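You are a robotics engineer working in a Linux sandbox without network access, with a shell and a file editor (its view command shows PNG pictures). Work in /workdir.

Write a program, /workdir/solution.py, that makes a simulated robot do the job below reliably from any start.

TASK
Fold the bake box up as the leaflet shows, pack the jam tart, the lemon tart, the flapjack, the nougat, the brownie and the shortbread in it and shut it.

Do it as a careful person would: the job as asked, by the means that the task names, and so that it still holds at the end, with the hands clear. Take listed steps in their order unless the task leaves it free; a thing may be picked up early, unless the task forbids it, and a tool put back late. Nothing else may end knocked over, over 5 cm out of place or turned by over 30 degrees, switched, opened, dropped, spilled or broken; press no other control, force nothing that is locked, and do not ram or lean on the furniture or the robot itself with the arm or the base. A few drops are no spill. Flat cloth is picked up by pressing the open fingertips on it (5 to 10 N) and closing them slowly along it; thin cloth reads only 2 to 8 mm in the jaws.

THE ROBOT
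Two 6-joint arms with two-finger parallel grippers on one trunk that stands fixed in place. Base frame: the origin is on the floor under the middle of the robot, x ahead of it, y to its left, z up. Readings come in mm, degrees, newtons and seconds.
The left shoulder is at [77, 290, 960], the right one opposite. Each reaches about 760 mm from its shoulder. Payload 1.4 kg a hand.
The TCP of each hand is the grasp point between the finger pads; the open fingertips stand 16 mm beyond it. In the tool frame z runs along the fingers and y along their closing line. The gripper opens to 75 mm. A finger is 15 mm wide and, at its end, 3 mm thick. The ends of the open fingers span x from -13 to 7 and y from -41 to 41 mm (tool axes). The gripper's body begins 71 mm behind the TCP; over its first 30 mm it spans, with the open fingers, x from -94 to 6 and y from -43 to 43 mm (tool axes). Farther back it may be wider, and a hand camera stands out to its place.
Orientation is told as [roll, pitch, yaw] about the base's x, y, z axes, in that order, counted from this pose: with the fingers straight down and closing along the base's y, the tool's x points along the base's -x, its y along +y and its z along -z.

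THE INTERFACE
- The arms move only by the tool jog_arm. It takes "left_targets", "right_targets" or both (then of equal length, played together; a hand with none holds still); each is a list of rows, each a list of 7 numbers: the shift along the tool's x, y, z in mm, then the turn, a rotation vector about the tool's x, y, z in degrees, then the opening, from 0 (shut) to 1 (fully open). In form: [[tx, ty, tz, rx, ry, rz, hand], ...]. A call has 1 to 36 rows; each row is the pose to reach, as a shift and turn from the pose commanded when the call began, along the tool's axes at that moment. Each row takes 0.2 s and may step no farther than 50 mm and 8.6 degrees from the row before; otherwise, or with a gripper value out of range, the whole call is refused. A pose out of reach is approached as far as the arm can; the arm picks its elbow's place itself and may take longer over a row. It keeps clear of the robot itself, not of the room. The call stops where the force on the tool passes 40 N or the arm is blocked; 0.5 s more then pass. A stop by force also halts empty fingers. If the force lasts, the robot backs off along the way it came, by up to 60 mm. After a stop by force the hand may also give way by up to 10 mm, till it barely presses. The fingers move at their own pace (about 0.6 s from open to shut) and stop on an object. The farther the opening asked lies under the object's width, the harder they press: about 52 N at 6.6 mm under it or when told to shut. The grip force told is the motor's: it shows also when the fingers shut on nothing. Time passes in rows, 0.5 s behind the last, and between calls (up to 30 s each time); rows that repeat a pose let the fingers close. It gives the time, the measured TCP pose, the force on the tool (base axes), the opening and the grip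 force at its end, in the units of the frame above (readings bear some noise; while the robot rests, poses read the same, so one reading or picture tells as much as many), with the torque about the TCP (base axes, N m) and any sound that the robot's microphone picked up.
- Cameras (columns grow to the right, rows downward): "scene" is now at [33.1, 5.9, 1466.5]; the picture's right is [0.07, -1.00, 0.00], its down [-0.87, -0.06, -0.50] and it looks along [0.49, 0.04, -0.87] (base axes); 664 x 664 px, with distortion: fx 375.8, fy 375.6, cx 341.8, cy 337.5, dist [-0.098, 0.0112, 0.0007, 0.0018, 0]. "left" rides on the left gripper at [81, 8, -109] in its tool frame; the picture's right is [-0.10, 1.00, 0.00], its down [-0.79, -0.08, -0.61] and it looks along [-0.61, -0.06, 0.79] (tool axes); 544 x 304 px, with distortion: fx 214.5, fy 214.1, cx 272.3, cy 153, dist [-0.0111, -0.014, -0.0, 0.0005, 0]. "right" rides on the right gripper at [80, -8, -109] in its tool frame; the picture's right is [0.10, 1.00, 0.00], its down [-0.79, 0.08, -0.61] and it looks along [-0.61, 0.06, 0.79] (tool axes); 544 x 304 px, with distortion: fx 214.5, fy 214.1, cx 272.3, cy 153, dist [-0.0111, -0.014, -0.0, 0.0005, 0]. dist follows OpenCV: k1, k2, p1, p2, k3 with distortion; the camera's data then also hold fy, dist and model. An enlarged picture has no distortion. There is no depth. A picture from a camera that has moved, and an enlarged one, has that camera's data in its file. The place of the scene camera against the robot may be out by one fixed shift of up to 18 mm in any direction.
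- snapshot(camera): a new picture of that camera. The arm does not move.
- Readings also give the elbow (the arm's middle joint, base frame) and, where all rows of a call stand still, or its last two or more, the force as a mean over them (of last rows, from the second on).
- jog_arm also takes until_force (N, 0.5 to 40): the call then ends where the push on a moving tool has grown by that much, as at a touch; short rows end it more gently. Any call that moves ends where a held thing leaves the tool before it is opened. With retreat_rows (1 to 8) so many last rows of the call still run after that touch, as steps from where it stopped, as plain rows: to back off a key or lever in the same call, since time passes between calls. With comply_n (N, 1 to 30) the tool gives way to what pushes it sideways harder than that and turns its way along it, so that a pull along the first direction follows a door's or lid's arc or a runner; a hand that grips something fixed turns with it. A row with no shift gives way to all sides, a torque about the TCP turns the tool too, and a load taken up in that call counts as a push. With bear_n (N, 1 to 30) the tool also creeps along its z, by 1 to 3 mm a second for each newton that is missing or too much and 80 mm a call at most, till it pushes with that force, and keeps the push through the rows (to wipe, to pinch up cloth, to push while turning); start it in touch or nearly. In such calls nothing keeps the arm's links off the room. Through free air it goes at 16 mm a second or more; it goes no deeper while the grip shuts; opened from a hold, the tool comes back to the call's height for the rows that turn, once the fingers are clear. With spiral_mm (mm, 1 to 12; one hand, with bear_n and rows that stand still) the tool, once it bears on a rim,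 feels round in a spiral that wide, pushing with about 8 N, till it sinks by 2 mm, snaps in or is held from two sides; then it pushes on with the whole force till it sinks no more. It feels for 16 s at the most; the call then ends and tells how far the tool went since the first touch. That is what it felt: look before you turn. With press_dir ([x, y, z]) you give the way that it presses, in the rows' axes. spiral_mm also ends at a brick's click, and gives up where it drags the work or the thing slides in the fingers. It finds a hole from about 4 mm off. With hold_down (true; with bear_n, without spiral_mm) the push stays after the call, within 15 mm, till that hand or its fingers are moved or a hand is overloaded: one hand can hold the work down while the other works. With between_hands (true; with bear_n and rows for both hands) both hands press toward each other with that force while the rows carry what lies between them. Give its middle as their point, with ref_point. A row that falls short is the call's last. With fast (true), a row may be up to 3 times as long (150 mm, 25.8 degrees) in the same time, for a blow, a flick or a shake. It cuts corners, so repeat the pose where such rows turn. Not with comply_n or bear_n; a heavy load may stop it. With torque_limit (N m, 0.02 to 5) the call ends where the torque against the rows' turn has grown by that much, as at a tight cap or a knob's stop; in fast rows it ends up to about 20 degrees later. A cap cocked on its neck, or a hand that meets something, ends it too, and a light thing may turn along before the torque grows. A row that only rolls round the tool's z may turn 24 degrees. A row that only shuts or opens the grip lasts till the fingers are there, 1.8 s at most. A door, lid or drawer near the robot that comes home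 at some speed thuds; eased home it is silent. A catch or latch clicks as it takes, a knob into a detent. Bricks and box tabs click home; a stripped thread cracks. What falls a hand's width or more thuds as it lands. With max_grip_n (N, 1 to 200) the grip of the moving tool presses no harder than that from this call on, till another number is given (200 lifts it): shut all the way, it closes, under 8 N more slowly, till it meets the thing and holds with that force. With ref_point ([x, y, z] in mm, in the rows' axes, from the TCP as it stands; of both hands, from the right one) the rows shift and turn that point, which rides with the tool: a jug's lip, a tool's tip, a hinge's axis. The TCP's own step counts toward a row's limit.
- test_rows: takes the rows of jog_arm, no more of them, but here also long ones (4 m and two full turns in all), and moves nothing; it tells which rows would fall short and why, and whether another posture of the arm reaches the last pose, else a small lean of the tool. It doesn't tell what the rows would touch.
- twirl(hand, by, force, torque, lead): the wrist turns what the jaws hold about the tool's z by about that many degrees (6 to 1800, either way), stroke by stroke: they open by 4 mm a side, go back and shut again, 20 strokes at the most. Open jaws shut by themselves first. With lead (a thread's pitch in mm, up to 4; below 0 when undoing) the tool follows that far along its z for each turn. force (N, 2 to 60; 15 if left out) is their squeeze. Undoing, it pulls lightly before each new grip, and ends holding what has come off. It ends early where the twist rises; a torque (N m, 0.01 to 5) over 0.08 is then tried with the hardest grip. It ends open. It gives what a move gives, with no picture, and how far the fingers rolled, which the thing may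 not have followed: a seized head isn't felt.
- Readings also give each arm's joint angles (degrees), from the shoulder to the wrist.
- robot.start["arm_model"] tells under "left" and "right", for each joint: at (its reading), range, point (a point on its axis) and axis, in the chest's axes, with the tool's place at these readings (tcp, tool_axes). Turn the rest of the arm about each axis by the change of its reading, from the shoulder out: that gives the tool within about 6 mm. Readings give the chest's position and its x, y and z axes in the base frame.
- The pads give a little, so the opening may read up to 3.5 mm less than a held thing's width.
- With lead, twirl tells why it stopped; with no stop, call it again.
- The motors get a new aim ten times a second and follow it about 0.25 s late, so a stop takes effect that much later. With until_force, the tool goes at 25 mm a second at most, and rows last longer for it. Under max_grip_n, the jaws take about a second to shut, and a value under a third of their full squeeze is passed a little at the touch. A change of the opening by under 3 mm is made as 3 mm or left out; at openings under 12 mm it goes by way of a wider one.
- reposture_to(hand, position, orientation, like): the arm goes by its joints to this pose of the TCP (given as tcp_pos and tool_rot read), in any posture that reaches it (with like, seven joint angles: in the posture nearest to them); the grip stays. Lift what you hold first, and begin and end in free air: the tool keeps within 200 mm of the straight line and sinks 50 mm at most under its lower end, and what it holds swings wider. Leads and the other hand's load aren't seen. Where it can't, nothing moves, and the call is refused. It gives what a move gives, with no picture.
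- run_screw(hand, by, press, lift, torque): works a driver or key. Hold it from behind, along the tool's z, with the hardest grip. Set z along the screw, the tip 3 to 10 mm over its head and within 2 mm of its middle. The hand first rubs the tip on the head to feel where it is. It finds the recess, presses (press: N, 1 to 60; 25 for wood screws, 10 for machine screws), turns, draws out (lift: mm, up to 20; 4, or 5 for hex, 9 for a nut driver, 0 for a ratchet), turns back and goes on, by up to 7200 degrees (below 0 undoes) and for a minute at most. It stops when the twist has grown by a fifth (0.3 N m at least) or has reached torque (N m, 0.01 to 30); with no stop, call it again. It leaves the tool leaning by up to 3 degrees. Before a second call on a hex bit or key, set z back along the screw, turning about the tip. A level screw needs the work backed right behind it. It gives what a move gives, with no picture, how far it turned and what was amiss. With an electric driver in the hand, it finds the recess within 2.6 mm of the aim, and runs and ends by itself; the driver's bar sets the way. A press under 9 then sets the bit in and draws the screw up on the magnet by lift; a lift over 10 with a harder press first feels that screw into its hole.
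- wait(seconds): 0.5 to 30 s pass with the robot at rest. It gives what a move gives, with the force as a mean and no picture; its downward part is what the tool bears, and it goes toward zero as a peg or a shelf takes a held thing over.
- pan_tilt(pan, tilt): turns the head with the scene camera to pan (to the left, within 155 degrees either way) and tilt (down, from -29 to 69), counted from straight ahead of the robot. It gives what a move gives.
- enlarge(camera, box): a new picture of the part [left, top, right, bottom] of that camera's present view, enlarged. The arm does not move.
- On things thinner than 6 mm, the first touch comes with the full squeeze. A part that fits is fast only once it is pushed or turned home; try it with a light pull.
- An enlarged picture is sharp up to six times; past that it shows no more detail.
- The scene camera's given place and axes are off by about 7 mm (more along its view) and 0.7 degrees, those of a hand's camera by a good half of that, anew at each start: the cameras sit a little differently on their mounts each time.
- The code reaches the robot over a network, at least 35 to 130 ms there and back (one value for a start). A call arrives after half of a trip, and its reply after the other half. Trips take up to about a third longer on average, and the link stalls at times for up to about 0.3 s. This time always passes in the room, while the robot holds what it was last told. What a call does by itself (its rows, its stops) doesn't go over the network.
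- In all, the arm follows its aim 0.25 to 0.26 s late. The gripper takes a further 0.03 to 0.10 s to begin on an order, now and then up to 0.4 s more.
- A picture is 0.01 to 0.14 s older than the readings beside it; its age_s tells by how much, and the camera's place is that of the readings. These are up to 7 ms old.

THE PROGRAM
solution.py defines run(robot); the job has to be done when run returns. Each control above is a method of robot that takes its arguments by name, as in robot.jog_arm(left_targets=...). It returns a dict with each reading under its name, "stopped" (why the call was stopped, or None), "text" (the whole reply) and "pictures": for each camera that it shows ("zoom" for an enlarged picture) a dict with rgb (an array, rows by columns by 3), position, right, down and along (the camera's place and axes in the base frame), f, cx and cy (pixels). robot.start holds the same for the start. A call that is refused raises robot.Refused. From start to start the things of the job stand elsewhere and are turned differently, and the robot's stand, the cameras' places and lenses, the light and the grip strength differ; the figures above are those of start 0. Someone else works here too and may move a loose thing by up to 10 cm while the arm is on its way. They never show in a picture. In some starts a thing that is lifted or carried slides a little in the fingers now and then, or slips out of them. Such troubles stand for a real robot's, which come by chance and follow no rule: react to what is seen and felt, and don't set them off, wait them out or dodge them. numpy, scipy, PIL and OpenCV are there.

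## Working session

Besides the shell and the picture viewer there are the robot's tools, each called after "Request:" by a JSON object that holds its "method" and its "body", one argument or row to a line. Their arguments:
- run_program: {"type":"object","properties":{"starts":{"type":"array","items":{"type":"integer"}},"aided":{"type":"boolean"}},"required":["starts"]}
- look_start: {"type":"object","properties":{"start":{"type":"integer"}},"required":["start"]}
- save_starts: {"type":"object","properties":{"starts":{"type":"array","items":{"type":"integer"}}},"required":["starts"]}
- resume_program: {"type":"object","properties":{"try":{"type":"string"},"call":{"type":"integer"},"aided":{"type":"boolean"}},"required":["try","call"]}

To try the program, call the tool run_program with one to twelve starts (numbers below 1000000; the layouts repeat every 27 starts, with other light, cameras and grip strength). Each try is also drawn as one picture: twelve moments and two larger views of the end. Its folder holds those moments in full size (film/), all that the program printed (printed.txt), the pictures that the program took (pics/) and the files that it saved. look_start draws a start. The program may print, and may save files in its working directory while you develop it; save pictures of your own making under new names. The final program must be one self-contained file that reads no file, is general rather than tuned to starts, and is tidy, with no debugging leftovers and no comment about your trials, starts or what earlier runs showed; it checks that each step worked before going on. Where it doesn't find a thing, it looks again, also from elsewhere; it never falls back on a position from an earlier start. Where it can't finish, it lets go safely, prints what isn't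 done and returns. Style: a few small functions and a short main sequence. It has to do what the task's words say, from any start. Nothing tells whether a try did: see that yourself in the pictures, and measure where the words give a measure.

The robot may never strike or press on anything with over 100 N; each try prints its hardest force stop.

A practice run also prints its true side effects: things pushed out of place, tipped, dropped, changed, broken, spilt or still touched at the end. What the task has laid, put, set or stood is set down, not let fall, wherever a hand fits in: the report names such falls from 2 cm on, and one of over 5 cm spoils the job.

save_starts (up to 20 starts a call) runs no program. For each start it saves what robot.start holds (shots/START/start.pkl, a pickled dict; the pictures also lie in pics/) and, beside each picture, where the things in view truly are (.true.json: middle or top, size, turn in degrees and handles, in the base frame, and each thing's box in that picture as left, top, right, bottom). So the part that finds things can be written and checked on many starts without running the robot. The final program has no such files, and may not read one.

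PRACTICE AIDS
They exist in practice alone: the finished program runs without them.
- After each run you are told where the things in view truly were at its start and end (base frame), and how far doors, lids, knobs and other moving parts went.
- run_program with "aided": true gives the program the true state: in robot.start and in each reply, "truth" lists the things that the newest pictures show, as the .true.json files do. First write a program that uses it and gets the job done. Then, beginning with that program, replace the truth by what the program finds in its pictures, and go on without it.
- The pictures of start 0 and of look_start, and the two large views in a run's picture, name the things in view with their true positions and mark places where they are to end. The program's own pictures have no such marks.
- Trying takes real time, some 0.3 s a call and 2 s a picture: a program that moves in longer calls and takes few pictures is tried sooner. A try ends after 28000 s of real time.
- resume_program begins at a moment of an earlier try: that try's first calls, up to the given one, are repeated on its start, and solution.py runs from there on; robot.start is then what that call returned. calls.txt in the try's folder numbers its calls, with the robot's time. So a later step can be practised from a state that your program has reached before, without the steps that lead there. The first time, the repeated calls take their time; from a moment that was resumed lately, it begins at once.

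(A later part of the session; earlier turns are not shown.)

```bash
cd /workdir && cat src/d_plan.py src/e_fold.py
```

```text
class Jaws:
    """Poses of a hand that closes across a crease. Tilt raises the outer finger; lean and along suit the arm's reach."""

    def __init__(self, box, name, sign, lean, along):
        crease, self.out, _ = box.crease(name)
        self.sign, self.across = sign, np.cross(self.out, UP)
        self.foot = np.array([*crease[:2], TABLE]) + along * self.across
        self.level = turn(self.out, lean) @ np.column_stack([-sign * self.across, sign * self.out, -UP])
        self.sideways = self.across * (self.level[:, 2] @ self.across) / self.level[2, 2]

    def __call__(self, inward, height, tilt, gap, push=(0, 0), finger=-1, squeeze=0.0, share=0.0):
        """The inner (-1) or outer (1) fingertip lies so far inward of the crease and so high, and pushes (inward, down)."""
        pose = Pose(self.foot - inward * self.out + height * (UP + self.sideways), turn(self.across, tilt) @ self.level,
                    gap - squeeze, -push[0] * self.out - push[1] * UP, TIP + finger * self.sign * gap / 2 * Y)
        pose.point = pose.point - finger * share * gap * self.out
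        return pose


def jaw_styles(alongs, leans=(-20, -10, 0, 10, 20)):
    return {(sign, lean, along): 0.4 * abs(lean) + 0.04 * abs(along) for sign in (1, -1) for lean in leans for along in alongs}


def room_round(pose, balls):
    """How far the hand keeps from these balls, and its body from what may lie on the table."""
    hull = pose.hull()
    return min(clearance(np.c_[hull, np.full(len(hull), -1.5)], balls), hull[FINGER_SIDE == 0, 2].min() - TABLE - 22)


BULK = np.array([[-44, 0, -166, 60], [-44, 0, -86, 62], [88, 0, -118, 28], [-15, 0, -15, 35]])


class Work:
    """A hand's piece of work: its key poses in each style, the styles' costs, and the other hand's work that helps with it."""

    def __init__(self, box, keys, styles, touched, helper=None, hands=HANDS, berth=10):
        home = box.but(place=(0, 0, 0))
        walls, ways = home.balls(touched), [keys(home, *style) for style in styles]
        room = np.array([min(room_round(pose, walls) for pose in way) for way in ways])
        self.keys, self.styles, self.helper, self.hands = keys, list(styles), helper, hands
        self.costs = np.array(list(styles.values())) + 2 * np.maximum(0, berth - room)
        self.p, self.R = np.array([[x.p for x in way] for way in ways]), np.array([[x.R for x in way] for way in ways])
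        self.bulk = np.array([[[*(x.p + x.R @ ball[:3]), ball[3]] for x in way for ball in BULK] for way in ways])
        if helper:
            self.apart = np.array([[clearance(mine, theirs) for theirs in helper.bulk] for mine in self.bulk])

    def scores(self, hand, places):
        """How well the hand can work in each style with the box at each of the places, leaving room for the other hand."""
        Z = turn(UP, places[:, 2])[:, None, None]
        p = (Z @ self.p[..., None])[..., 0] + places[:, None, None] * [1, 1, 0]
        scores = np.minimum(leeway(hand, p, Z @ self.R).min(-1), 25) - self.costs
        if self.helper:
            pairs = np.minimum(self.helper.scores(other(hand), places)[:, None], (self.apart - 15) / 1.5 - self.helper.costs)
            scores = np.minimum(scores, pairs.max(2) + 4) + 0.01 * scores
        return scores


def pin_pose(box, spot, yaw, tilt):
    """Both fingertips press the box down at the spot (u, v)."""
    return Pose(box.at(*spot, CARD), aim(box.place[2] + yaw, tilt, 0), 70, -23 * UP)


def pin_work(box, spots):
    """The ways to pin the box at one of the spots, each of which has its cost."""
    styles = {(spot, yaw, tilt): cost + 0.12 * abs(tilt) for spot, cost in spots.items() for yaw in range(0, 360, 30)
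              for tilt in (0, 15, 30, 42, -20) if abs(spot[0]) + 35 * abs(np.sin(np.radians(yaw))) < 80}
    return Work(box, lambda *style: [pin_pose(*style)], styles, (), berth=16)


def best_plan(work, box, hand, scores):
    """The plan (score, hand, style, the other hand's style) for the best of the styles, with the arms clear of each other."""
    style, helper = work.styles[scores.argmax()], work.helper
    if not helper:
        return scores.max(), hand, style, None
    keys, helps, best = work.keys(box, *style), helper.scores(other(hand), box.place[None])[0], (-99, None)
    busy = arm_balls(hand, keys + [keys[1].shifted(90 * UP)])
    helps = np.minimum(helps, work.apart[scores.argmax()] / 1.5 - helper.costs)
    for i in np.argsort(-helps):
        if helps[i] <= max(best[0], -8):
            break
        room = clearance(arm_balls(other(hand), helper.keys(box, *helper.styles[i])), busy)
        best = max(best, (min(helps[i], (room - 15) / 1.5 - helper.costs[i]), helper.styles[i]), key=lambda b: b[0])
    return min(scores.max(), best[0] + 4), hand, style, best[1]


def plan_here(work, box):
    return max((best_plan(work, box, hand, work.scores(hand, box.place[None])[0]) for hand in work.hands), key=lambda p: p[0])


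def grip_work(box, sides):
    """The ways to take one of these side walls between the fingers."""
    def keys(box, side, sign, lean):
        astride = Jaws(box, side, sign, lean, 0)(-2 - 0.35 * (90 - box.angles[side]), 22, 0, 38, finger=0)
        return [astride, astride.shifted(0 * UP, 0)]
    styles = {(side, sign, lean): 0.15 * abs(lean) for side in sides for sign in (1, -1) for lean in (-30, -15, 0, 15, 30)}
    return Work(box, keys, styles, [name for side in sides for name in family(side)])


def push_work(box):
    """The ways to push the flat blank straight at its centre of weight, with both fingertips on the table against an edge."""
    def keys(box, heading, roll, tilt):
        yaw = box.place[2] + heading
        ahead, R = polar(X, Y, yaw), aim(yaw, tilt, roll)
        corner = max(([-8, 0, 15.5], [5, 0, 15.5]), key=lambda point: R @ point @ (0.2 * ahead - UP))
        spot = box.at(*{0: (-138, 55), 90: (0, -175), 180: (138, 55), 270: (0, 305)}[heading])
        return [Pose(spot - away * ahead, R, 70, force * ahead - 5 * UP, np.array(corner)) for away, force in ((18, 0), (0, 2))]
    styles = {(heading, roll, tilt): 0.1 * abs(tilt) for heading in range(0, 360, 90) for roll in (0, 180) for tilt in range(-36, 37, 12)}
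    return Work(box, keys, styles, (), berth=0)


def slide_work(box):
    """The box is slid by a side wall, or pushed while none stands."""
    sides = [side for side in SIDES if box.angles[side] > 70]
    return grip_work(box, sides) if sides else push_work(box)


def room_at(box, table, places):
    """Above 0 at the places where the box lies on the table, clear of all else."""
    points = box.but(place=(0, 0, 0)).footprint()
    return table.free((points @ turn(UP, -places[:, 2]))[..., :2] + places[:, None, :2], 15 if box.height() > 40 else 60).min(1)


def slides(box, table):
    """The places that one or two straight slides lead to, cheapest first: (cost, place, (shift, hand, style) of the first slide)."""
    size, step, grips = np.array([17, 21, 37]), np.array([20, 20, 10]), slide_work(box)
    start = np.clip(np.rint((box.place - [250, 10, box.place[2] - 180]) / step), 0, size - 1)
    cells = np.array(list(np.ndindex(*size)))
    places = box.place + (cells - start) * step
    room = room_at(box, table, places)
    holds = np.full((len(places), 2, len(grips.styles)), -99, 'f4')
    for part in np.array_split(np.nonzero(room > min(0, room_at(box, table, box.place[None])[0] - 4))[0], 20):
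        holds[part] = np.stack([grips.scores(hand, places[part]) for hand in HANDS], 1)
    ends = np.nonzero((room > 0) & (holds.max((1, 2)) > 3))[0]

    def from_cell(cell):
        line = np.rint(np.linspace(cell, cells[ends], 9)).astype(int)
        worst = holds.reshape(*size, -1)[tuple(np.moveaxis(line, -1, 0))].min(0)
        shift = (cells[ends] - cell) * step
        if grips.styles[0][0] not in SIDES:
            aheads = np.array([polar(X, Y, box.place[2] + heading) for heading, _, _ in grips.styles * 2])
            worst[np.linalg.norm(np.cross(shift[:, None] * [1, 1, 9], aheads), axis=2) > 0.2 * shift @ aheads.T] = -99
        cost = 1 + 0.012 * np.hypot(*shift[:, :2].T) + 0.02 * np.abs(shift[:, 2]) + np.maximum(0, 14 - worst.max(1))
        return np.where(worst.max(1) > 3, cost, np.inf), worst.argmax(1)
    direct, grip = from_cell(start)
    costs, first = direct.copy(), np.arange(len(ends))
    for hub in np.random.default_rng(0).permutation(np.nonzero(direct < 12)[0])[:2400 // holds[0].size]:
        total = direct[hub] + from_cell(cells[ends[hub]])[0]
        first[total < costs], costs = hub, np.minimum(costs, total)
    costs += 0.015 * np.hypot(*(places[ends, :2] - [380, 160]).T) + 0.03 * np.abs((places[ends, 2] + 195) % 360 - 180)
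    hand, style = np.divmod(grip[first], len(grips.styles))
    return [(costs[i], places[ends[i]], (places[ends[first[i]]] - box.place, HANDS[hand[i]], grips.styles[style[i]]))
            for i in np.argsort(costs) if costs[i] < np.inf]


def plan_move(work, box, table):
    """The work's score at the best place that the box can be slid to, and the first slide on the way there."""
    options, tried, best = slides(box, table), [], (-999, -999, None)
    for batch in (options[i:i + 200] for i in range(0, len(options), 200)):
        costs, places = (np.array([option[k] for option in batch]) for k in (0, 1))
        if 25 - work.costs.min() - costs[0] < best[0] + 2:
            break
        for hand in work.hands:
            scores = work.scores(hand, places)
            hopes = scores.max(1) - costs
            for i in np.argsort(-hopes):
                if hopes[i] > max(best[0] + 1, -25) and not any(hand == h and np.abs(places[i] - p).sum() < 35 for h, p in tried):
                    tried.append((hand, places[i]))
                    score = best_plan(work, box.but(place=places[i]), hand, scores[i])[0]
                    best = max(best, (score - costs[i], score, batch[i][2]), key=lambda b: b[0])
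    return best[1:]


PRESS = 25
FLAPS = {'left side': 47.2, 'right side': 47.2, 'inner wall': 43.9, 'wall top': 50.6, 'left lid wing': 38, 'right lid wing': 38, 'lid flap': 38}


def flap_work(box, name):
    def keys(box, *style):
        jaws = Jaws(box, name, *style)
        return [jaws(20, CARD, -3, 75), jaws(30, CARD, 38, 25)]
    return Work(box, keys, jaw_styles((-16, 0, 16) if 'wall' in name else (-30, 0, 30)), family(name))


def nip_stroke(arms, hand, jaws, depth, length, rest, top):
    """One fingertip pins the card down while the other nips the flap's edge, and the hand tilts to lift it."""
    span, height = polar(X, Y, rest)[:2] * length
    arms.move(hand, [jaws(depth, CARD, -2.5, span + depth, (0, PRESS), squeeze=13, share=0.3)] * 5, max_grip_n=12)
    if arms.gap(hand) < span + depth - 11:
        return
    inside = arms.gap(hand) - span

    def chord(tilt):
        run, rise = polar(X, Y, tilt)[:2] * inside
        return run + np.sqrt(max(length ** 2 - (rise + height) ** 2, 400))
    steps = [(-2.5, 0.2), (-2.5, 0.1), (-2, 0), (-1, 0), (0, 0), (1, 0), (2.5, 0)] if rest < 8 else [(-1, 0.1), (1, 0)]
    steps += [(tilt, 0) for tilt in np.r_[np.arange(4, top, 3.5), [top] * 12]]
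    arms.move(hand, [jaws(depth, CARD, tilt, chord(tilt), (0, PRESS), squeeze=8, share=share) for tilt, share in steps])
    note('  stroke %.1f/%.1f chord %.1f' % (inside, depth, chord(top)), hand)
    arms.move(hand, [jaws(depth, CARD, top / 2, min(75, chord(top) + 10), (0, 14)), jaws(depth, CARD, 0, 75, (0, 7))], 12)


def overfold(arms, hand, jaws, depth, length):
    """Shuts the jaws on a raised flap, folds it far past upright and presses it down, as the card springs back by almost half."""
    arms.move(hand, [jaws(depth, CARD, 0, gap, (0, 20)) for gap in np.r_[np.arange(72, depth + 4, -4), [depth + 4] * 2]], max_grip_n=10)
    if arms.gap(hand) > depth + 9:
        arms.move(hand, [jaws(depth, CARD, 0, 75, (0, 7))], 12)
        return False
    way = [jaws(depth, CARD, tilt, (depth * np.sin(np.radians(angle)) + 2) / np.cos(np.radians(angle - 90 - tilt)), (0, 22), share=0.3)
           for angle, tilt in [(88 + tilt, tilt) for tilt in range(4, 37, 4)] + [(angle, 36) for angle in range(128, 149, 4)]]
    radius = 0.62 * depth
    press = [jaws(*(radius * polar(-X, Y, angle) + 3 * Y)[:2], tilt, way[-1].gap, (0, load), finger=1)
             for angle, tilt, load in ((144, 28, 17), (149, 15, 34), (141, 33, 5))]
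    firm = bool(radius > 0.6 * length)
    arms.move(hand, way, max_grip_n=20)
    note('  tilted', hand)
    arms.move(hand, press[:2] if firm else way[-1:], max_grip_n=20)
    arms.wait(5 if firm else 1)
    note('  over %.1f %s' % (way[-1].gap, arms.reply[hand + '_force']), hand)
    arms.move(hand, press[2:] * firm + [jaws(depth, CARD, 30, depth + 8, (0, 6)), jaws(depth, CARD, 15, 72, (0, 4)), jaws(depth, 8, 0, 75)], 14)
    return True


def land(job, hand, jaws, depth, gap=75):
    """Sets the inner fingertip down on the card, with the outer one beyond the flap's edge."""
    job.hover(hand, jaws(depth, 40, -2.5, gap))
    job.arms.move(hand, [jaws(depth, height, -2.5, gap) for height in (40, 22, 9, 4, -1, -1)]
                  + [jaws(depth, CARD, -2.5, gap, (0, 22), share=0.3)] * 2, 12)


def fold_flap(job, name, wanted):
    """Folds a flap with one hand until it rests at the wanted angle."""
    length, locked, presses = FLAPS[name], 36 if wanted > 60 else 90, 0
    for _ in range(12):
        if job.box.bend(name) >= wanted - 2 * max(0, presses - 2):
            return
        hand, style = job.stage(flap_work(job.box, name), name)
        rest, jaws = job.box.bend(name), Jaws(job.box, name, *style)
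        depth = min(68 - length * np.cos(np.radians(rest)), 30 if rest < locked else 1.27 * length)
        land(job, hand, jaws, depth)
        if rest < locked:
            nip_stroke(job.arms, hand, jaws, depth, length, rest, 26 if rest < 8 else 36)
            job.suppose(name, rest + 15)
        elif overfold(job.arms, hand, jaws, depth, length):
            job.suppose(name, 80)
            presses += 1
        else:
            locked = min(rest + 4, 55)
        job.survey()
    raise Trouble(f'the {name} does not stay up')


def crease_inner_wall(job):
    """Bends the inner wall's own crease, with the narrow wall top pinned down. It then rolls up into a hook that passes over the ears."""
    name, depth = 'inner wall', 2
    for _ in range(6):
        if job.box.angles[name] > 17:
            return
        hand, style = job.stage(flap_work(job.box, name), 'wall top', name)
        rest, jaws = job.box.angles[name], Jaws(job.box.but({'wall top': 0}), name, *style)
        land(job, hand, jaws, depth, 54)
        nip_stroke(job.arms, hand, jaws, depth, FLAPS[name], rest, 44)
        job.survey()
    job.expect(name, 10)


def ear_pose(box, name, angle, face, spin, toward, tilt):
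    """The rear one of two fingers astride an ear touches it at this angle. The fingers' straight edge, which turns along
    by the share spin, and their lean are told as angles of the ear."""
    def heading(a):
        return np.degrees(np.arctan2(*polar(out, inward, a)[1::-1]))
    crease, out, inward = box.crease(name)
    along = np.cross(out, inward)
    crease = crease + along * (TABLE + 14 - crease[2]) / along[2]
    edge = face + spin * np.clip(angle, 0, 70)
    R = aim(heading(toward), tilt, heading(edge) + 180 - heading(toward))
    rear = np.sign(R[:, 1] @ polar(out, inward, edge + (90 if face > 45 else -90)))
    finger = (HAND[FINGER_SIDE == rear] - TIP) @ R.T
    ray, push = polar(out, inward, angle), polar(out, inward, angle + 90)
    push = unit(push * [1, 1, 0])
    low, high = (np.max(finger[finger[:, 2] < height] @ push) for height in (8, 40))
    tip = crease + 42 * ray - (high + CARD / 2) * push
    pose = Pose([*tip[:2], TABLE + 13 + 34 * max(0, rear * R[2, 1])], R, 34, push * np.clip(angle / 100, 0, 1.3), TIP + 17 * rear * Y)
    pose.overhang, pose.clear = high - low, pose.shifted(-19 * push)
    return pose


def ear_work(box, name):
    """Pushed high up, an ear tips its side over and jams on the floor, so the fingertip has to lead."""
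    def keys(box, *style):
        return [ear_pose(box, name, min(box.angles[name], 0), *style).clear, ear_pose(box, name, 70, *style), ear_pose(box, name, 148, *style)]
    turns = [(180, 0), (180, 0.6), (150, 0), (120, 0), (90, 0.5), (0, 1), (20, 1)]
    walls, leans = box.balls(), [(0, 0)] + list(itertools.product(range(0, 360, 30), (12, 24, 36)))
    styles = {style: 0.2 * ear_pose(box, name, 148, *style).overhang + 0.15 * style[3] + 2 * style[1]
              for style in (a + b for a in turns for b in leans)
              if max(ear_pose(box, name, angle, *style).overhang for angle in (5, 30, 55)) < 2 and room_round(keys(box, *style)[0].shifted(25 * UP), walls) > 7}
    pins = {(u, v): abs(v) / 90 for v in (0, 100, -115, 160, 215) for u in (-40, 40)}
    return Work(box, keys, styles, [name], pin_work(box, pins))


def fold_ear(job, name):
    """Sweeps an ear round until it rests square to its side."""
    for peak in (152, 160, 166):
        if job.box.angles[name] > 76:
            return
        hand, style = job.stage(ear_work(job.box, name), name)
        way = [ear_pose(job.box, name, angle, *style) for angle in np.linspace(job.box.angles[name], peak, 14)]
        job.hover(hand, way[0].clear)
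        job.arms.move(hand, [way[0].clear, way[0].clear] + way[:-1], 14)
        job.arms.follow(hand, way[-2:] + [copy.copy(way[-1])], 2)
        job.arms.wait(6)
        note('  swept')
        back = [ear_pose(job.box, name, angle, *style).shifted(0 * UP) for angle in np.linspace(peak, 65, 7)]
        job.arms.move(hand, back + [back[-1].shifted(55 * UP)], 14)
        job.suppose(name, 70)
        job.survey()
    job.expect(name, 74)


def carry_pose(jaws, fold, wall, gap, force=0):
    """The jaws hold the inner wall, which rested at the angle fold, and the front wall stands at the angle wall."""
    lean = min(90 - fold, 45) * (1 - wall / 90)
    tip = CARD / 2 * Y + 47.2 * polar(-X, Y, wall) + 28 * polar(-X, Y, np.interp(wall, [0, 10], [fold, 90 - lean]))
    return jaws(*tip[:2], -lean, gap, force * polar(-Y, X, wall)[:2], finger=0)


def carry_work(box):
    """The pin is near the crease, or the base would come up with the wall."""
    def keys(box, *style):
        return [carry_pose(Jaws(box, 'front wall', *style), box.bend('wall top'), wall, 28) for wall in (0, 45, 85)]
    pins = pin_work(box, {(u, v): (v + 25) / 10 for v in (-25, -5, 15) for u in (0, -35, 35)})
    return Work(box, keys, jaw_styles((-50, -20, 0, 20, 50), range(-36, 37, 12)), family('front wall'), pins)


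def raise_front(job):
    """Takes the raised inner wall by its faces and carries the front wall up with it."""
    hand, style = job.stage(carry_work(job.box), 'front wall', 'wall top')
    jaws, fold = Jaws(job.box, 'front wall', *style), job.box.bend('wall top')
    rest = job.box.angles['front wall'] * (job.box.angles['front wall'] > 6)
    start = carry_pose(jaws, fold, rest, 28)
    job.hover(hand, start.shifted(-45 * start.R[:, 2]))
    job.arms.move(hand, [start.shifted(-45 * start.R[:, 2]), start] + [start.shifted(0 * UP, 0)] * 5, 12, max_grip_n=30)
    note('  pinched', hand)
    if not 1.2 < job.arms.gap(hand) < 6:
        raise Trouble('the inner wall is not in the fingers')
    job.arms.follow(hand, [carry_pose(jaws, fold, wall, 0, min(4, wall / 4)) for wall in [*np.linspace(rest + 8, 88, 10), 88]], 4)
    job.arms.wait(3)
    note('  carried', hand)
    back = [carry_pose(jaws, fold, wall, gap, force) for wall, gap, force in ((80, 0, 3), (68, 0, 1.5), (55, 0, 0), (55, 30, 0), (55, 30, 0))]
    job.arms.move(hand, back + [back[-1].shifted(-45 * back[-1].R[:, 2])], 12)
    job.suppose('front wall', 40)
    job.survey()
    job.expect('front wall', 28)


def roll_way(box, jaws):
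    """The inner finger stands the front wall up and rolls the inner wall over, while the outer one comes to back it."""
    wall, fold, way = box.angles['front wall'], box.bend('wall top'), []
    stages = [(wall - 10, fold, 50, 0)] + ([(wall, 115, 50, 2), (88, 115, 14, 5)] if fold > 65 else [(86, 52, 50, 3.5), (88, 115, 14, 6)])
    for wall, fold, tilt, force in np.vstack([np.linspace(*stages[:2], 6), np.linspace(*stages[1:], 9)[1:], stages[2]]):
        top, flap, normal = polar(-X, Y, wall + max(0, fold - 35)), polar(-X, Y, wall + fold), polar(Y, X, wall + fold)
        tip = CARD / 2 * (Y - normal) + 47.2 * polar(-X, Y, wall) + 6.7 * top + 26 * flap
        gap = (tip @ polar(Y, X, wall) + CARD / 2) / np.sin(np.radians(wall + tilt)) + np.interp(fold, [50, 80], [6, 2])
        way.append(jaws(*tip[:2], -tilt, gap, (force * max(normal[0], 0.2), force * max(-normal[1], 0))))
    return way


def roll_work(box):
    def keys(box, *style):
        jaws = Jaws(box, 'front wall', *style)
        return [*roll_way(box, jaws)[::5], jaws(8, CARD, 0, 10), jaws(5, 70, 0, 0)]
    pins = {(u, v): abs(v - 100) / 40 for v in (100, 45, 160) for u in (0, -40, 40)}
    return Work(box, keys, jaw_styles((-16, 0, 16)), family('front wall') + EARS[::2], pin_work(box, pins))


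def roll_front(job):
    """Rolls the inner wall down over the ears, squeezes its tabs along the floor and presses them into their slots."""
    arms = job.arms
    hand, style = job.stage(roll_work(job.box), 'front wall', 'wall top')
    jaws = Jaws(job.box, 'front wall', *style)
    way = roll_way(job.box, jaws)
    job.hover(hand, way[0].shifted(10 * UP + 25 * jaws.out))
    arms.follow(hand, way, 6, max_grip_n=30)
    note('  rolled', hand)
    way = [jaws(38, 30, -8, 42, (0, 7)), jaws(38, 18, -4, 42, (0, 8)), jaws(36, 8, 0, 40, (0, 10)), jaws(36, CARD, 0, 38, (0, 14))]
    arms.move(hand, [pose for pose in way for _ in range(3)], 10)
    note('  down', hand)
    arms.move(hand, [jaws(-CARD / 2, CARD, 0, max(gap, 9.5), (0, 5), finger=1, squeeze=max(gap, 9.5) - gap + 6)
                     for gap in np.r_[np.arange(38, 6, -2), [6] * 10]], max_grip_n=60)
    note('  squeezed %.1f' % ((arms.pose(hand).point - jaws.foot) @ jaws.out + 3.2), hand)
    shut = 7.3 < arms.gap(hand) < 11
    jaws.foot += ((arms.pose(hand).point - jaws.foot) @ jaws.out + 3.2) * jaws.out
    loose = jaws(3.2, 6, 0, min(75, arms.gap(hand) + (20 if shut else 50)), finger=0)
    arms.move(hand, [loose] * 4 + [loose.shifted(70 * UP)], 12)
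    note('  loose', hand)
    if not shut:
        raise Trouble('the inner wall does not go down')
    for inward in (5, 7.5, 2.5):
        above = jaws(inward, 70, 0, 0, finger=0)
        arms.follow(hand, [above, above.shifted(-14 * UP)], max_grip_n=10)
        for force in (0, 10, 20, 30, 15, 0):
            arms.move(hand, [jaws(inward, 48, 0, 0, (0, force), finger=0)] * 2, 10)
            note('  press %s %s' % (force, np.round([(jaws.foot - arms.pose(hand).point) @ jaws.out, arms.pose(hand).point[2] - TABLE], 1)))
        arms.move(hand, [above], 10)
        if arms.clicks >= 2:
            job.locked, job.creases_at_work = family('front wall') + SIDES + EARS[::2], ()
            job.box = job.box.but(dict.fromkeys(job.locked, 90))
            return job.survey()
    job.box = job.box.but({'front wall': 90, 'wall top': 70, 'inner wall': 110})
    raise Trouble('the tabs do not click home')


def square_side(job, name):
    """Pinches a side wall upright: where it leans out, its ear stands too high for the inner wall to pass."""
    hand, style = job.stage(grip_work(job.box, [name]), name)
    jaws = Jaws(job.box, *style, 0)
    way = [jaws(-5, 72, 0, 38, finger=0), jaws(-2, 22, 0, 38, finger=0)] + [jaws(1.5, 22, 4, 0, finger=0)] * 12
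    job.hover(hand, way[1])
    job.arms.move(hand, way, 14, max_grip_n=12)
    note('  squared', hand)
    if not 1.2 < job.arms.gap(hand) < 6:
        raise Trouble(f'the {name} is not in the fingers')
    job.arms.move(hand, [jaws(1, 22, 2, 10, finger=0), way[1], way[1], way[0]], 14)
    job.survey()
```

```bash
cd /workdir && cat src/f_pack.py src/g_shut.py; cat my/dry.py; cat my/t18.py; cat lg.sh; cat my/ed.py
```

```text
PAD = np.array([-3, 0, 11.0])


def pick_pose(name, spot, twist, lean):
    """The open jaws round a pastry that lies at the spot."""
    length, width, height = FOOD[name][:3]
    return Pose(spot[:3] + height / 2 * UP, aim(spot[3] + twist, lean, 0), 20 + (length if twist % 180 else width), tool_point=PAD)


def best_pick(job, hand, name, liked=15, facing=None):
    """How well this hand can take the pastry, and in which style."""
    things = np.vstack([job.box.balls()] + [[*(spot[:3] + 9 * UP), 21] for n, spot in job.food.items() if n != name])
    options = []
    for twist, lean in itertools.product(range(0, 360, 15 if 'tart' in name else 90), range(-20, 46, 5)):
        pose = pick_pose(name, job.food[name], twist, lean)
        cost = 0.3 * abs(lean - liked) + 0.3 * (pose.gap - 20 - FOOD[name].width) + 2 * max(0, 6 - room_round(pose, things))
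        cost += 0 if facing is None else 0.2 * np.linalg.norm(spin_of(facing.T @ pose.R))
        options.append((min(reach(hand, [pose, pose.shifted(50 * UP)]), 20) - cost, (twist, lean)))
    return max(options)


def in_box(box, spot):
    """A spot's coordinates (u, v) on the box's base, or None where it lies outside."""
    R, t = box.frame('base')
    place = ((spot[:3] - t) @ R)[:2]
    return place if np.all(np.abs(place) < [88, 74]) else None


def free_slot(job, name):
    """The pastry's own slot, or the nearest free place where another pastry has come to lie on it."""
    taken = [place for spot in job.food.values() if (place := in_box(job.box, spot)) is not None]
    places = np.array([FOOD[name].slot, *itertools.product(range(-54, 55, 6), range(-36, 37, 6))])
    room = cdist(places, taken + [(999, 999)]).min(1)
    return places[np.argmax(np.minimum(room, 43) - 0.03 * np.linalg.norm(places - places[0], axis=1))]


def slot_pose(box, name, slot, twist, lean, gap=0):
    return Pose(box.at(*slot, CARD + FOOD[name].height / 2), aim(box.place[2] + twist, lean, 0), gap, tool_point=PAD)


def slot_work(box, name, slot, hands, liked):
    def keys(box, *style):
        return [slot_pose(box, name, slot, *style, FOOD[name].width + 8).shifted(height * UP) for height in (0, 62)]
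    styles = {(twist, lean): 0.2 * abs(lean - liked) for twist in range(0, 360, 90) for lean in range(-5, 41, 5)}
    return Work(box, keys, styles, (), hands=hands)


def pick_up(job, hand, name, lean):
    """Looks at a pastry from above, feels for what it stands on and takes it in a light grip. Gives the pose and its lean."""
    arms = job.arms
    above = pick_pose(name, job.food[name], *best_pick(job, hand, name, lean)[1]).shifted(50 * UP, 75)
    arms.travel(hand, above)
    job.look_at_food(hand, name)
    twist, lean = best_pick(job, hand, name, lean, above.R)[1]
    pose = pick_pose(name, job.food[name], twist, lean)
    lag = arms.follow(hand, [pose.shifted(35 * UP), pose.shifted(20 * UP)], 3)
    arms.follow(hand, [pose.shifted(-11 * UP)], 3, lag)
    pose = pose.shifted(np.clip(arms.pose(hand).p[2] - pose.p[2] + 3.5, -7, 7) * UP)
    note('  felt %.1f' % (pose.p - pick_pose(name, job.food[name], twist, lean).p)[2])
    arms.follow(hand, [pose, pose.shifted(0 * UP, 0)], 3, lag, max_grip_n=4)
    arms.wait(2)
    note('  took %s %s %s' % (name, twist, lean), hand)
    if not 12 < arms.gap(hand) < pose.gap - 12:
        raise Trouble(f'the {name} is not in the fingers')
    return pose.shifted(0 * UP, 0), lean


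def set_down(arms, hand, pose):
    arms.follow(hand, [pose.shifted(55 * UP), pose.shifted(25 * UP), pose], 3)
    note('  put', hand)
    arms.laden, loose = False, pose.shifted(0 * UP, arms.gap(hand) + 9)
    arms.move(hand, [loose] * 4 + [loose.shifted(60 * UP)], 10)


def pack(job, name):
    """Carries a pastry to its place in the box, just over the walls."""
    job.find_food(name)
    if in_box(job.box, job.food[name]) is not None:
        return
    arms, slot, picks = job.arms, free_slot(job, name), {hand: best_pick(job, hand, name) for hand in HANDS}
    best, (_, lean) = max(picks.values())
    note('picks %s' % {h: round(p[0]) for h, p in picks.items()})
    if best < -15:
        raise Trouble(f'no hand reaches the {name}')
    hand, style = job.stage(slot_work(job.box, name, slot, [h for h in HANDS if picks[h][0] > min(best - 1, 10)], lean))
    taken, lean = pick_up(job, hand, name, style[1])
    arms.laden = True
    try:
        arms.travel(hand, slot_pose(job.box, name, slot, *style).shifted(60 * UP), 66)
        job.check_box()
        set_down(arms, hand, slot_pose(job.box, name, slot, *style).shifted(0.2 * abs(lean - style[1]) * UP))
    except Trouble:
        arms.wait(2)
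        if arms.laden and arms.gap(hand) > 12:
            arms.travel(hand, taken.shifted(55 * UP), 66)
            set_down(arms, hand, taken)
        raise
    finally:
        arms.laden = False


def lift_pose(box, wall, flap, sign, lean, along, gap=26):
    """The jaws astride the lid flap, with the back wall and the flap at these angles."""
    R, t = box.but({'back wall': wall, 'lid': 0, 'lid flap': flap}).frame('lid flap')
    return Pose(t + R @ [along, 281, 0], R @ turn(UP, lean) @ np.column_stack([sign * X, sign * UP, -Y]), gap)


def lift_work(box):
    def keys(box, *style):
        return [lift_pose(box, wall, 66, *style) for wall in (30, 0, 62)]
    return Work(box, keys, jaw_styles((-35, 0, 35)), family('lid'), pin_work(box, {(u, v): (5 - v) / 25 for v in (5, -20) for u in (0, -35, 35)}))


def raise_back(job):
    """Takes the lid by its flap and lifts it, so that the back wall stays partly up."""
    hand, style = job.stage(lift_work(job.box), 'back wall')
    rest = job.box.angles['back wall']
    start = lift_pose(job.box, rest, max(job.box.angles['lid flap'], 58), *style)
    job.hover(hand, start.shifted(-45 * start.R[:, 2]))
    job.arms.move(hand, [start.shifted(-45 * start.R[:, 2]), start] + [start.shifted(0 * UP, 1)] * 5, 12, max_grip_n=15)
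    note('  pinched', hand)
    job.arms.follow(hand, [lift_pose(job.box, wall, 66, *style, 1) for wall in np.linspace(rest, 62, 7)], 3)
    job.arms.wait(4)
    note('  lifted', hand)
    way = [lift_pose(job.box, wall, 60, *style, gap) for wall, gap in [(42, 1), (24, 1)] + [(24, 30)] * 3]
    job.arms.move(hand, way + [way[-1].shifted(-45 * way[-1].R[:, 2])], 14)
    job.suppose('back wall', 22)
    job.survey()
    job.expect('back wall', 12)


def lid_pose(jaws, lid, gap=72, force=0):
    """The inner finger holds the lid at this angle, and the outer one is behind the back wall."""
    along = np.interp(lid, [0, 55, 66, 90], [122, 60, 53, 48])
    tip = 50 * Y + along * polar(Y, X, lid)
    return jaws(*tip[:2], -30, gap, ((130 / along + force) * polar(X, Y, min(lid + 15, 80)))[:2])


def swing_way(box, jaws):
    """The inner finger pushes the lid's end until the back wall stands. Then it wipes down the lid, so that the box does not tip."""
    way = []
    for wall, back, below in [(box.angles['back wall'], 45, 28), *np.linspace((box.angles['back wall'], 10, 28), (85 - box.angles['lid'], 5, 22), 10)]:
        tip = 47.2 * polar(-X, Y, wall) + 143.3 * polar(-X, Y, wall + box.angles['lid']) - [back, below, 0]
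        way.append(jaws(tip[0], max(tip[1], 12), -30, np.clip(2 * tip[1] - 20, 6, 72)))
    return way + [lid_pose(jaws, lid) for lid in np.linspace(5, 55, 11)]


def shut_work(box):
    def rear_keys(box, *style):
        jaws = Jaws(box, 'back wall', *style)
        return swing_way(box, jaws)[::5] + [lid_pose(jaws, 90)]

    def front_keys(box, *style):
        jaws = Jaws(box, 'front wall', *style)
        return [jaws(-6, 36, -30, 72), jaws(14, 56, -22, 72), jaws(25, 95, -22, 72)]
    return Work(box, rear_keys, jaw_styles((-20, 0, 20)), PANELS, Work(box, front_keys, jaw_styles((-20, 0, 20)), PANELS))


def shut(job):
    """One hand swings the lid over and holds it; the other props the box, then bends the lid flap in and presses the lid home."""
    arms = job.arms
    rear, style, front_style = job.plan(shut_work(job.box), 'back wall', 'lid')
    front = other(rear)
    ahead = Jaws(job.box, 'front wall', *front_style)
    job.hover(front, ahead(-80, 16, -30, 72, finger=1))
    behind = Jaws(job.box, 'back wall', *style)
    arms.follow(front, [ahead(-80, 16, -30, 72, finger=1), ahead(-68, 10, -30, 72, finger=1)], 2)
    arms.move(front, [ahead(-68, 0, -30, 72, (0, force), finger=1) for force in (0, 12)], 10)
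    arms.travel(rear, swing_way(job.box, behind)[0], job.box.height() + 70)
    arms.move(rear, swing_way(job.box, behind), 10)
    zoom(job, 'swung')
    arms.move(front, [ahead(-68, 0, -30, 72, finger=1), ahead(-30, 50, -26, 72), ahead(-30, 57, -22, 72)], 10)
    lag = arms.follow(rear, [lid_pose(behind, lid, gap) for lid, gap in ((58, 72), (62, 72), (65, 64), (65, 58))], 4)
    zoom(job, 'held')
    arms.follow(front, [ahead(inward, 57, -22, 72, (force, 0)) for inward, force in ((-15, 0), (-5, 1), (5, 2), (12, 3), (12, 3))], 4)
    zoom(job, 'tucked')
    lag = arms.follow(rear, [lid_pose(behind, lid, 58, 2) for lid in (69, 73, 77, 81, 83, 83)], 12, lag)
    zoom(job, 'lowered')
    arms.move(front, [ahead(-15, 60, -22, 72), ahead(-15, 100, -22, 72), ahead(22, 100, -22, 72)], 12)
    zoom(job, 'out')
    arms.move(front, [ahead(22, 50, -22, 72, (0, force)) for force in (3, 3, 8, 8, 16, 16, 16)], 8)
    arms.wait(20)
    arms.move(rear, [lid_pose(behind, 90, 72).shifted(height * UP) for height in (10, 50)], 10)
    arms.move(front, [ahead(22, 50, -22, 72), ahead(22, 100, -22, 72)], 8)
    job.box = job.box.but({name: 90 for name in family('back wall') + EARS})
    job.survey()
    zoom(job, 'end')
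    job.expect('back wall', 80)
    job.expect('lid', 82)
import os; os.environ['OMP_NUM_THREADS']=os.environ['OPENBLAS_NUM_THREADS']='1'
from t8 import *
import core,sys
from multiprocessing import Pool
cv2.setNumThreads(1)
import dev
INTOOL={h:dev.load('/workdir/runs/064_start24/%03d_look.pkl'%n)['args'][0].in_tool for h,n in (('left',1),('right',35))}
for v in INTOOL.values(): v.white=np.zeros_like(v.white)
def table(s):
    f='/workdir/my/tab%d.pkl'%s
    if not os.path.exists(f):
        v=start(s); v.blank_out(BOARD); T=layout(s); b=Box((*T['bake box']['centre'][:2],T['bake box']['yaw'])); M=TableMap(v,b); g=M.grid
        P=np.array([T[n]['centre'] for n in FOOD]); c=P.mean(0); ax=np.linalg.svd((P-c)[:,:2])[2]; q=(g-c)[...,:2]@ax.T
        col=v.colours(g); wood=(col[...,0]>150)&(col[...,0]>col[...,2]*1.2)&np.isfinite(v.sample(v.project(g)))
        rows=np.nonzero(opened(wood,9)[:,60:300].sum(1)>25)[0]; front=g[rows.min(),0,0]
        far=max(b.footprint()[:,0].max()+35,640)
        M.top=depth_in((g[...,0]>front)&(g[...,1]>-480)&(g[...,1]<720)); M.things=depth_in((np.abs(q)<[120,85]).all(-1)|((g[...,0]>far)&(g[...,1]>-50)&(g[...,1]<400)))
        M.front=front; pickle.dump(M,open(f,'wb'))
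    return pickle.load(open(f,'rb'))
def one(s):
    log=[]; core.note=lambda t,h=None: log.append(t); core.keep=core.zoom=lambda *a:0
    T=layout(s)
    class Rb:
        class Refused(Exception): pass
    class FA(Arms):
        def __init__(a):
            a.P=dict(PARKED); a.zero={h:np.zeros(6) for h in HANDS}; a.usual_zero=dict(a.zero); a.unsure=set(); a.laden=False; a.told={h:(0,0,75) for h in HANDS}; a.t=0; a.trail=dict(a.zero)
            a.reply={h+'_force':0 for h in HANDS}; a.low=99; a.room=999; a.fake=None
        def read(a,h): return a.P[h].p,a.P[h].R
        def pose(a,h): return a.P[h].shifted(0*UP)
        def gap(a,h): return a.fake or a.P[h].gap
        def wait(a,t): a.t+=t
        def move(a,h,way,step=30,**k):
            a.t+=.6+.2*len(in_steps([(x.p,x.R,x.gap) for x in [a.P[h]]+way],step))
            w=min(way,key=lambda x:reach(h,[x]))
            if reach(h,[w])<a.low:
                q,m=inverse(h,w.p,w.R); a.why=('board' if m>reach(h,[w])+1e-6 else 'j%d=%.0f'%((k:=np.minimum(q-LIMITS[0],LIMITS[1]-q).argmin()),q[k]))+'z%.0f'%(w.p[2]-TABLE)
            a.low=min(a.low,reach(h,way)); idle=arm_balls(other(h),[a.P[other(h)]]); a.room=min(a.room,clearance(arm_balls(h,way[::3]),idle))
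            a.P[h]=way[-1]; a.told[h]=(0,0,way[-1].gap)
    job=Job.__new__(Job); job.robot=Rb; job.arms=A=FA(); job.held=None; job.table=table(s); job.box=Box((*T['bake box']['centre'][:2],T['bake box']['yaw']))
    job.food={n:np.array([*T[n]['centre'][:2],TRAY,T[n]['yaw']]) for n in FOOD}; inb=set()
    cnt={}; looks=[]; A.clicks=2; job.cameras=Cameras.__new__(Cameras); job.cameras.arms=A; job.cameras.mounts={h:np.zeros(6) for h in HANDS}; job.cameras.in_tool=INTOOL
    def look(h,near,*names):
        if not A.laden: A.travel(h,p:=job.cameras.lookout(h,near,job.box,names),job.box.height()+70); looks.append((h,p,job.box,names,dict(A.P)))
        for n in names:
            cnt[n]=cnt.get(n,0)+1
            if cnt[n]==2 and n!='lid': job.box=job.box.but({n:{'wall top':45,'front wall':50,'lid flap':58,'back wall':22}.get(n,87)})
    job.look=look; job.survey=lambda *n:job.clear(*HANDS); job.look_at_food=lambda *a:0
    def ff(n):
        job.clear(*HANDS)
        for m in inb: job.food[m]=np.r_[job.box.at(*FOOD[m].slot),0]
    job.find_food=ff
    row=[]; t0=time.time(); slides=0
    for step,*d in steps(job):
        if step is get_ready: continue
        log.clear(); A.low=99; A.room=999; A.fake={roll_front:9,pack:30,raise_front:2.5,square_side:2.5,raise_back:2.5}.get(step)
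        sl=Job.slide
        def slide(*a):
            f,A.fake=A.fake,None; sl(job,*a); A.fake=f
        job.slide=slide
        tag=''.join(w[0] for w in d[0].split()).upper() if d else step.__name__
        try: step(job,*d); err=''
        except Trouble as e: err=' !!'+str(e)
        if step is pack: inb.add(d[0])
        n=sum('->' in l for l in log); slides+=n; pl=[l for l in log if l.startswith('plan') and '->' not in l]; sc=float(pl[-1].split()[1]) if pl else -99
        if VERB: print(tag,[l for l in log if l.startswith('p')],job.box.place,'low %.0f room %.0f'%(A.low,A.room),err)
        if sc<8 or A.low<-5 or A.room<10 or err: row.append('%s%s(%.0f%s%s)%s'%(tag,'>'*n,sc,' l%.0f %s'%(A.low,A.why) if A.low<-5 else '',' r%.0f'%A.room if A.room<10 else '',err))
        if err: row.append(str(job.box.place)); break
    pickle.dump(looks,open('/workdir/my/looks%d.pkl'%s,'wb'))
    return '%d f%d %ds cpu%d sl%d %s'%(s,job.table.front,A.t,time.time()-t0,slides,' '.join(row))
S=[int(a) for a in sys.argv[1:]] or range(27); VERB=len(S)==1
if __name__=='__main__':
    for r in (map(one,S) if VERB else Pool(2).imap(one,S)): print(r,flush=True)
from t17 import *
R={n:dict(ok=[],false=[],miss=[]) for n in FOOD}
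import core
S={}
core.note=lambda t:S.update({t[2:-5]:float(t[-4:])})
def test(tag,v,T,span=300,mid=(480,-50),allowed=None):
    F=find_food(v,np.array(mid),span,allowed=allowed)
    for n in FOOD:
        t=np.array(T[n]['centre']); vis=np.isfinite(v.sample(v.project(level_grid(t+9*UP,25,25)))).all()
        p,sc=(F[n][:3],S[n]) if n in F else (t,-1); e=p[:2]-t[:2]
        if np.hypot(*e)<45 and sc>0: R[n]['ok'].append(sc)
        elif sc>0: R[n]['false'].append('%s%s:%.2f%s'%(tag,'V'*int(vis),sc,''.join(m[:2] for m in FOOD if np.hypot(*(p-T[m]['centre'])[:2])<40)))
        elif vis: R[n]['miss'].append('%s:%.2f'%(tag,sc))
def rep():
    for n,r in R.items(): print(n,len(r['ok']),np.percentile(r['ok'],[0,10,50])*100,'F',*r['false'],'M',*r['miss']); R[n]=dict(ok=[],false=[],miss=[])
for (v,b),r in zip(pickle.load(open('blanks.pkl','rb')),sorted(glob.glob('/workdir/runs/063*'))):
    test(r[-2:],v,layout(int(r.split('start')[1])),450,(450,0),TableMap(v,b).on_top)
rep()
for a in views(): test(*a)
rep()
for t,v,T in hviews():
    c=np.mean([T[n]['centre'] for n in FOOD],0)
    if np.hypot(*(c-v.eye)[:2])<220: test(t,v,T,120,c)
rep()
#!/bin/bash
# lg.sh run start from-pattern count
awk -v p="$3" '$0~p{f=1} f' runs/$(printf %03d $1)_start$2/log.txt | sed -e 's/array//; s/np.float64//g; s/[()'"'"',]//g; s/  */ /g; s/ | *$//; s/\[ /[/g' | cut -c1-${5:-130} | head -${4:-60}
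import os; os.chdir('/workdir')
def sub(f,a,b,n=1):
    s=open(f).read()
    if a not in s: print('!!MISSING',f,a[:70]); return
    open(f,'w').write(s.replace(a,b) if n==0 else s.replace(a,b,n))
def between(f,a,b,new):
    s=open(f).read()
    if a not in s or (b and b not in s[s.index(a):]): print('!!MISSING',f,a[:50],b); open('my/lost.txt','a').write(new); return
    i=s.index(a); j=s.index(b,i) if b else len(s); open(f,'w').write(s[:i]+new+s[j:])
A,B,C,CF,CV,D,E,F,G,H=['src/%s.py'%n for n in 'a_arm b_box c_see c_seefood c_view d_plan e_fold f_pack g_shut h_job'.split()]
```

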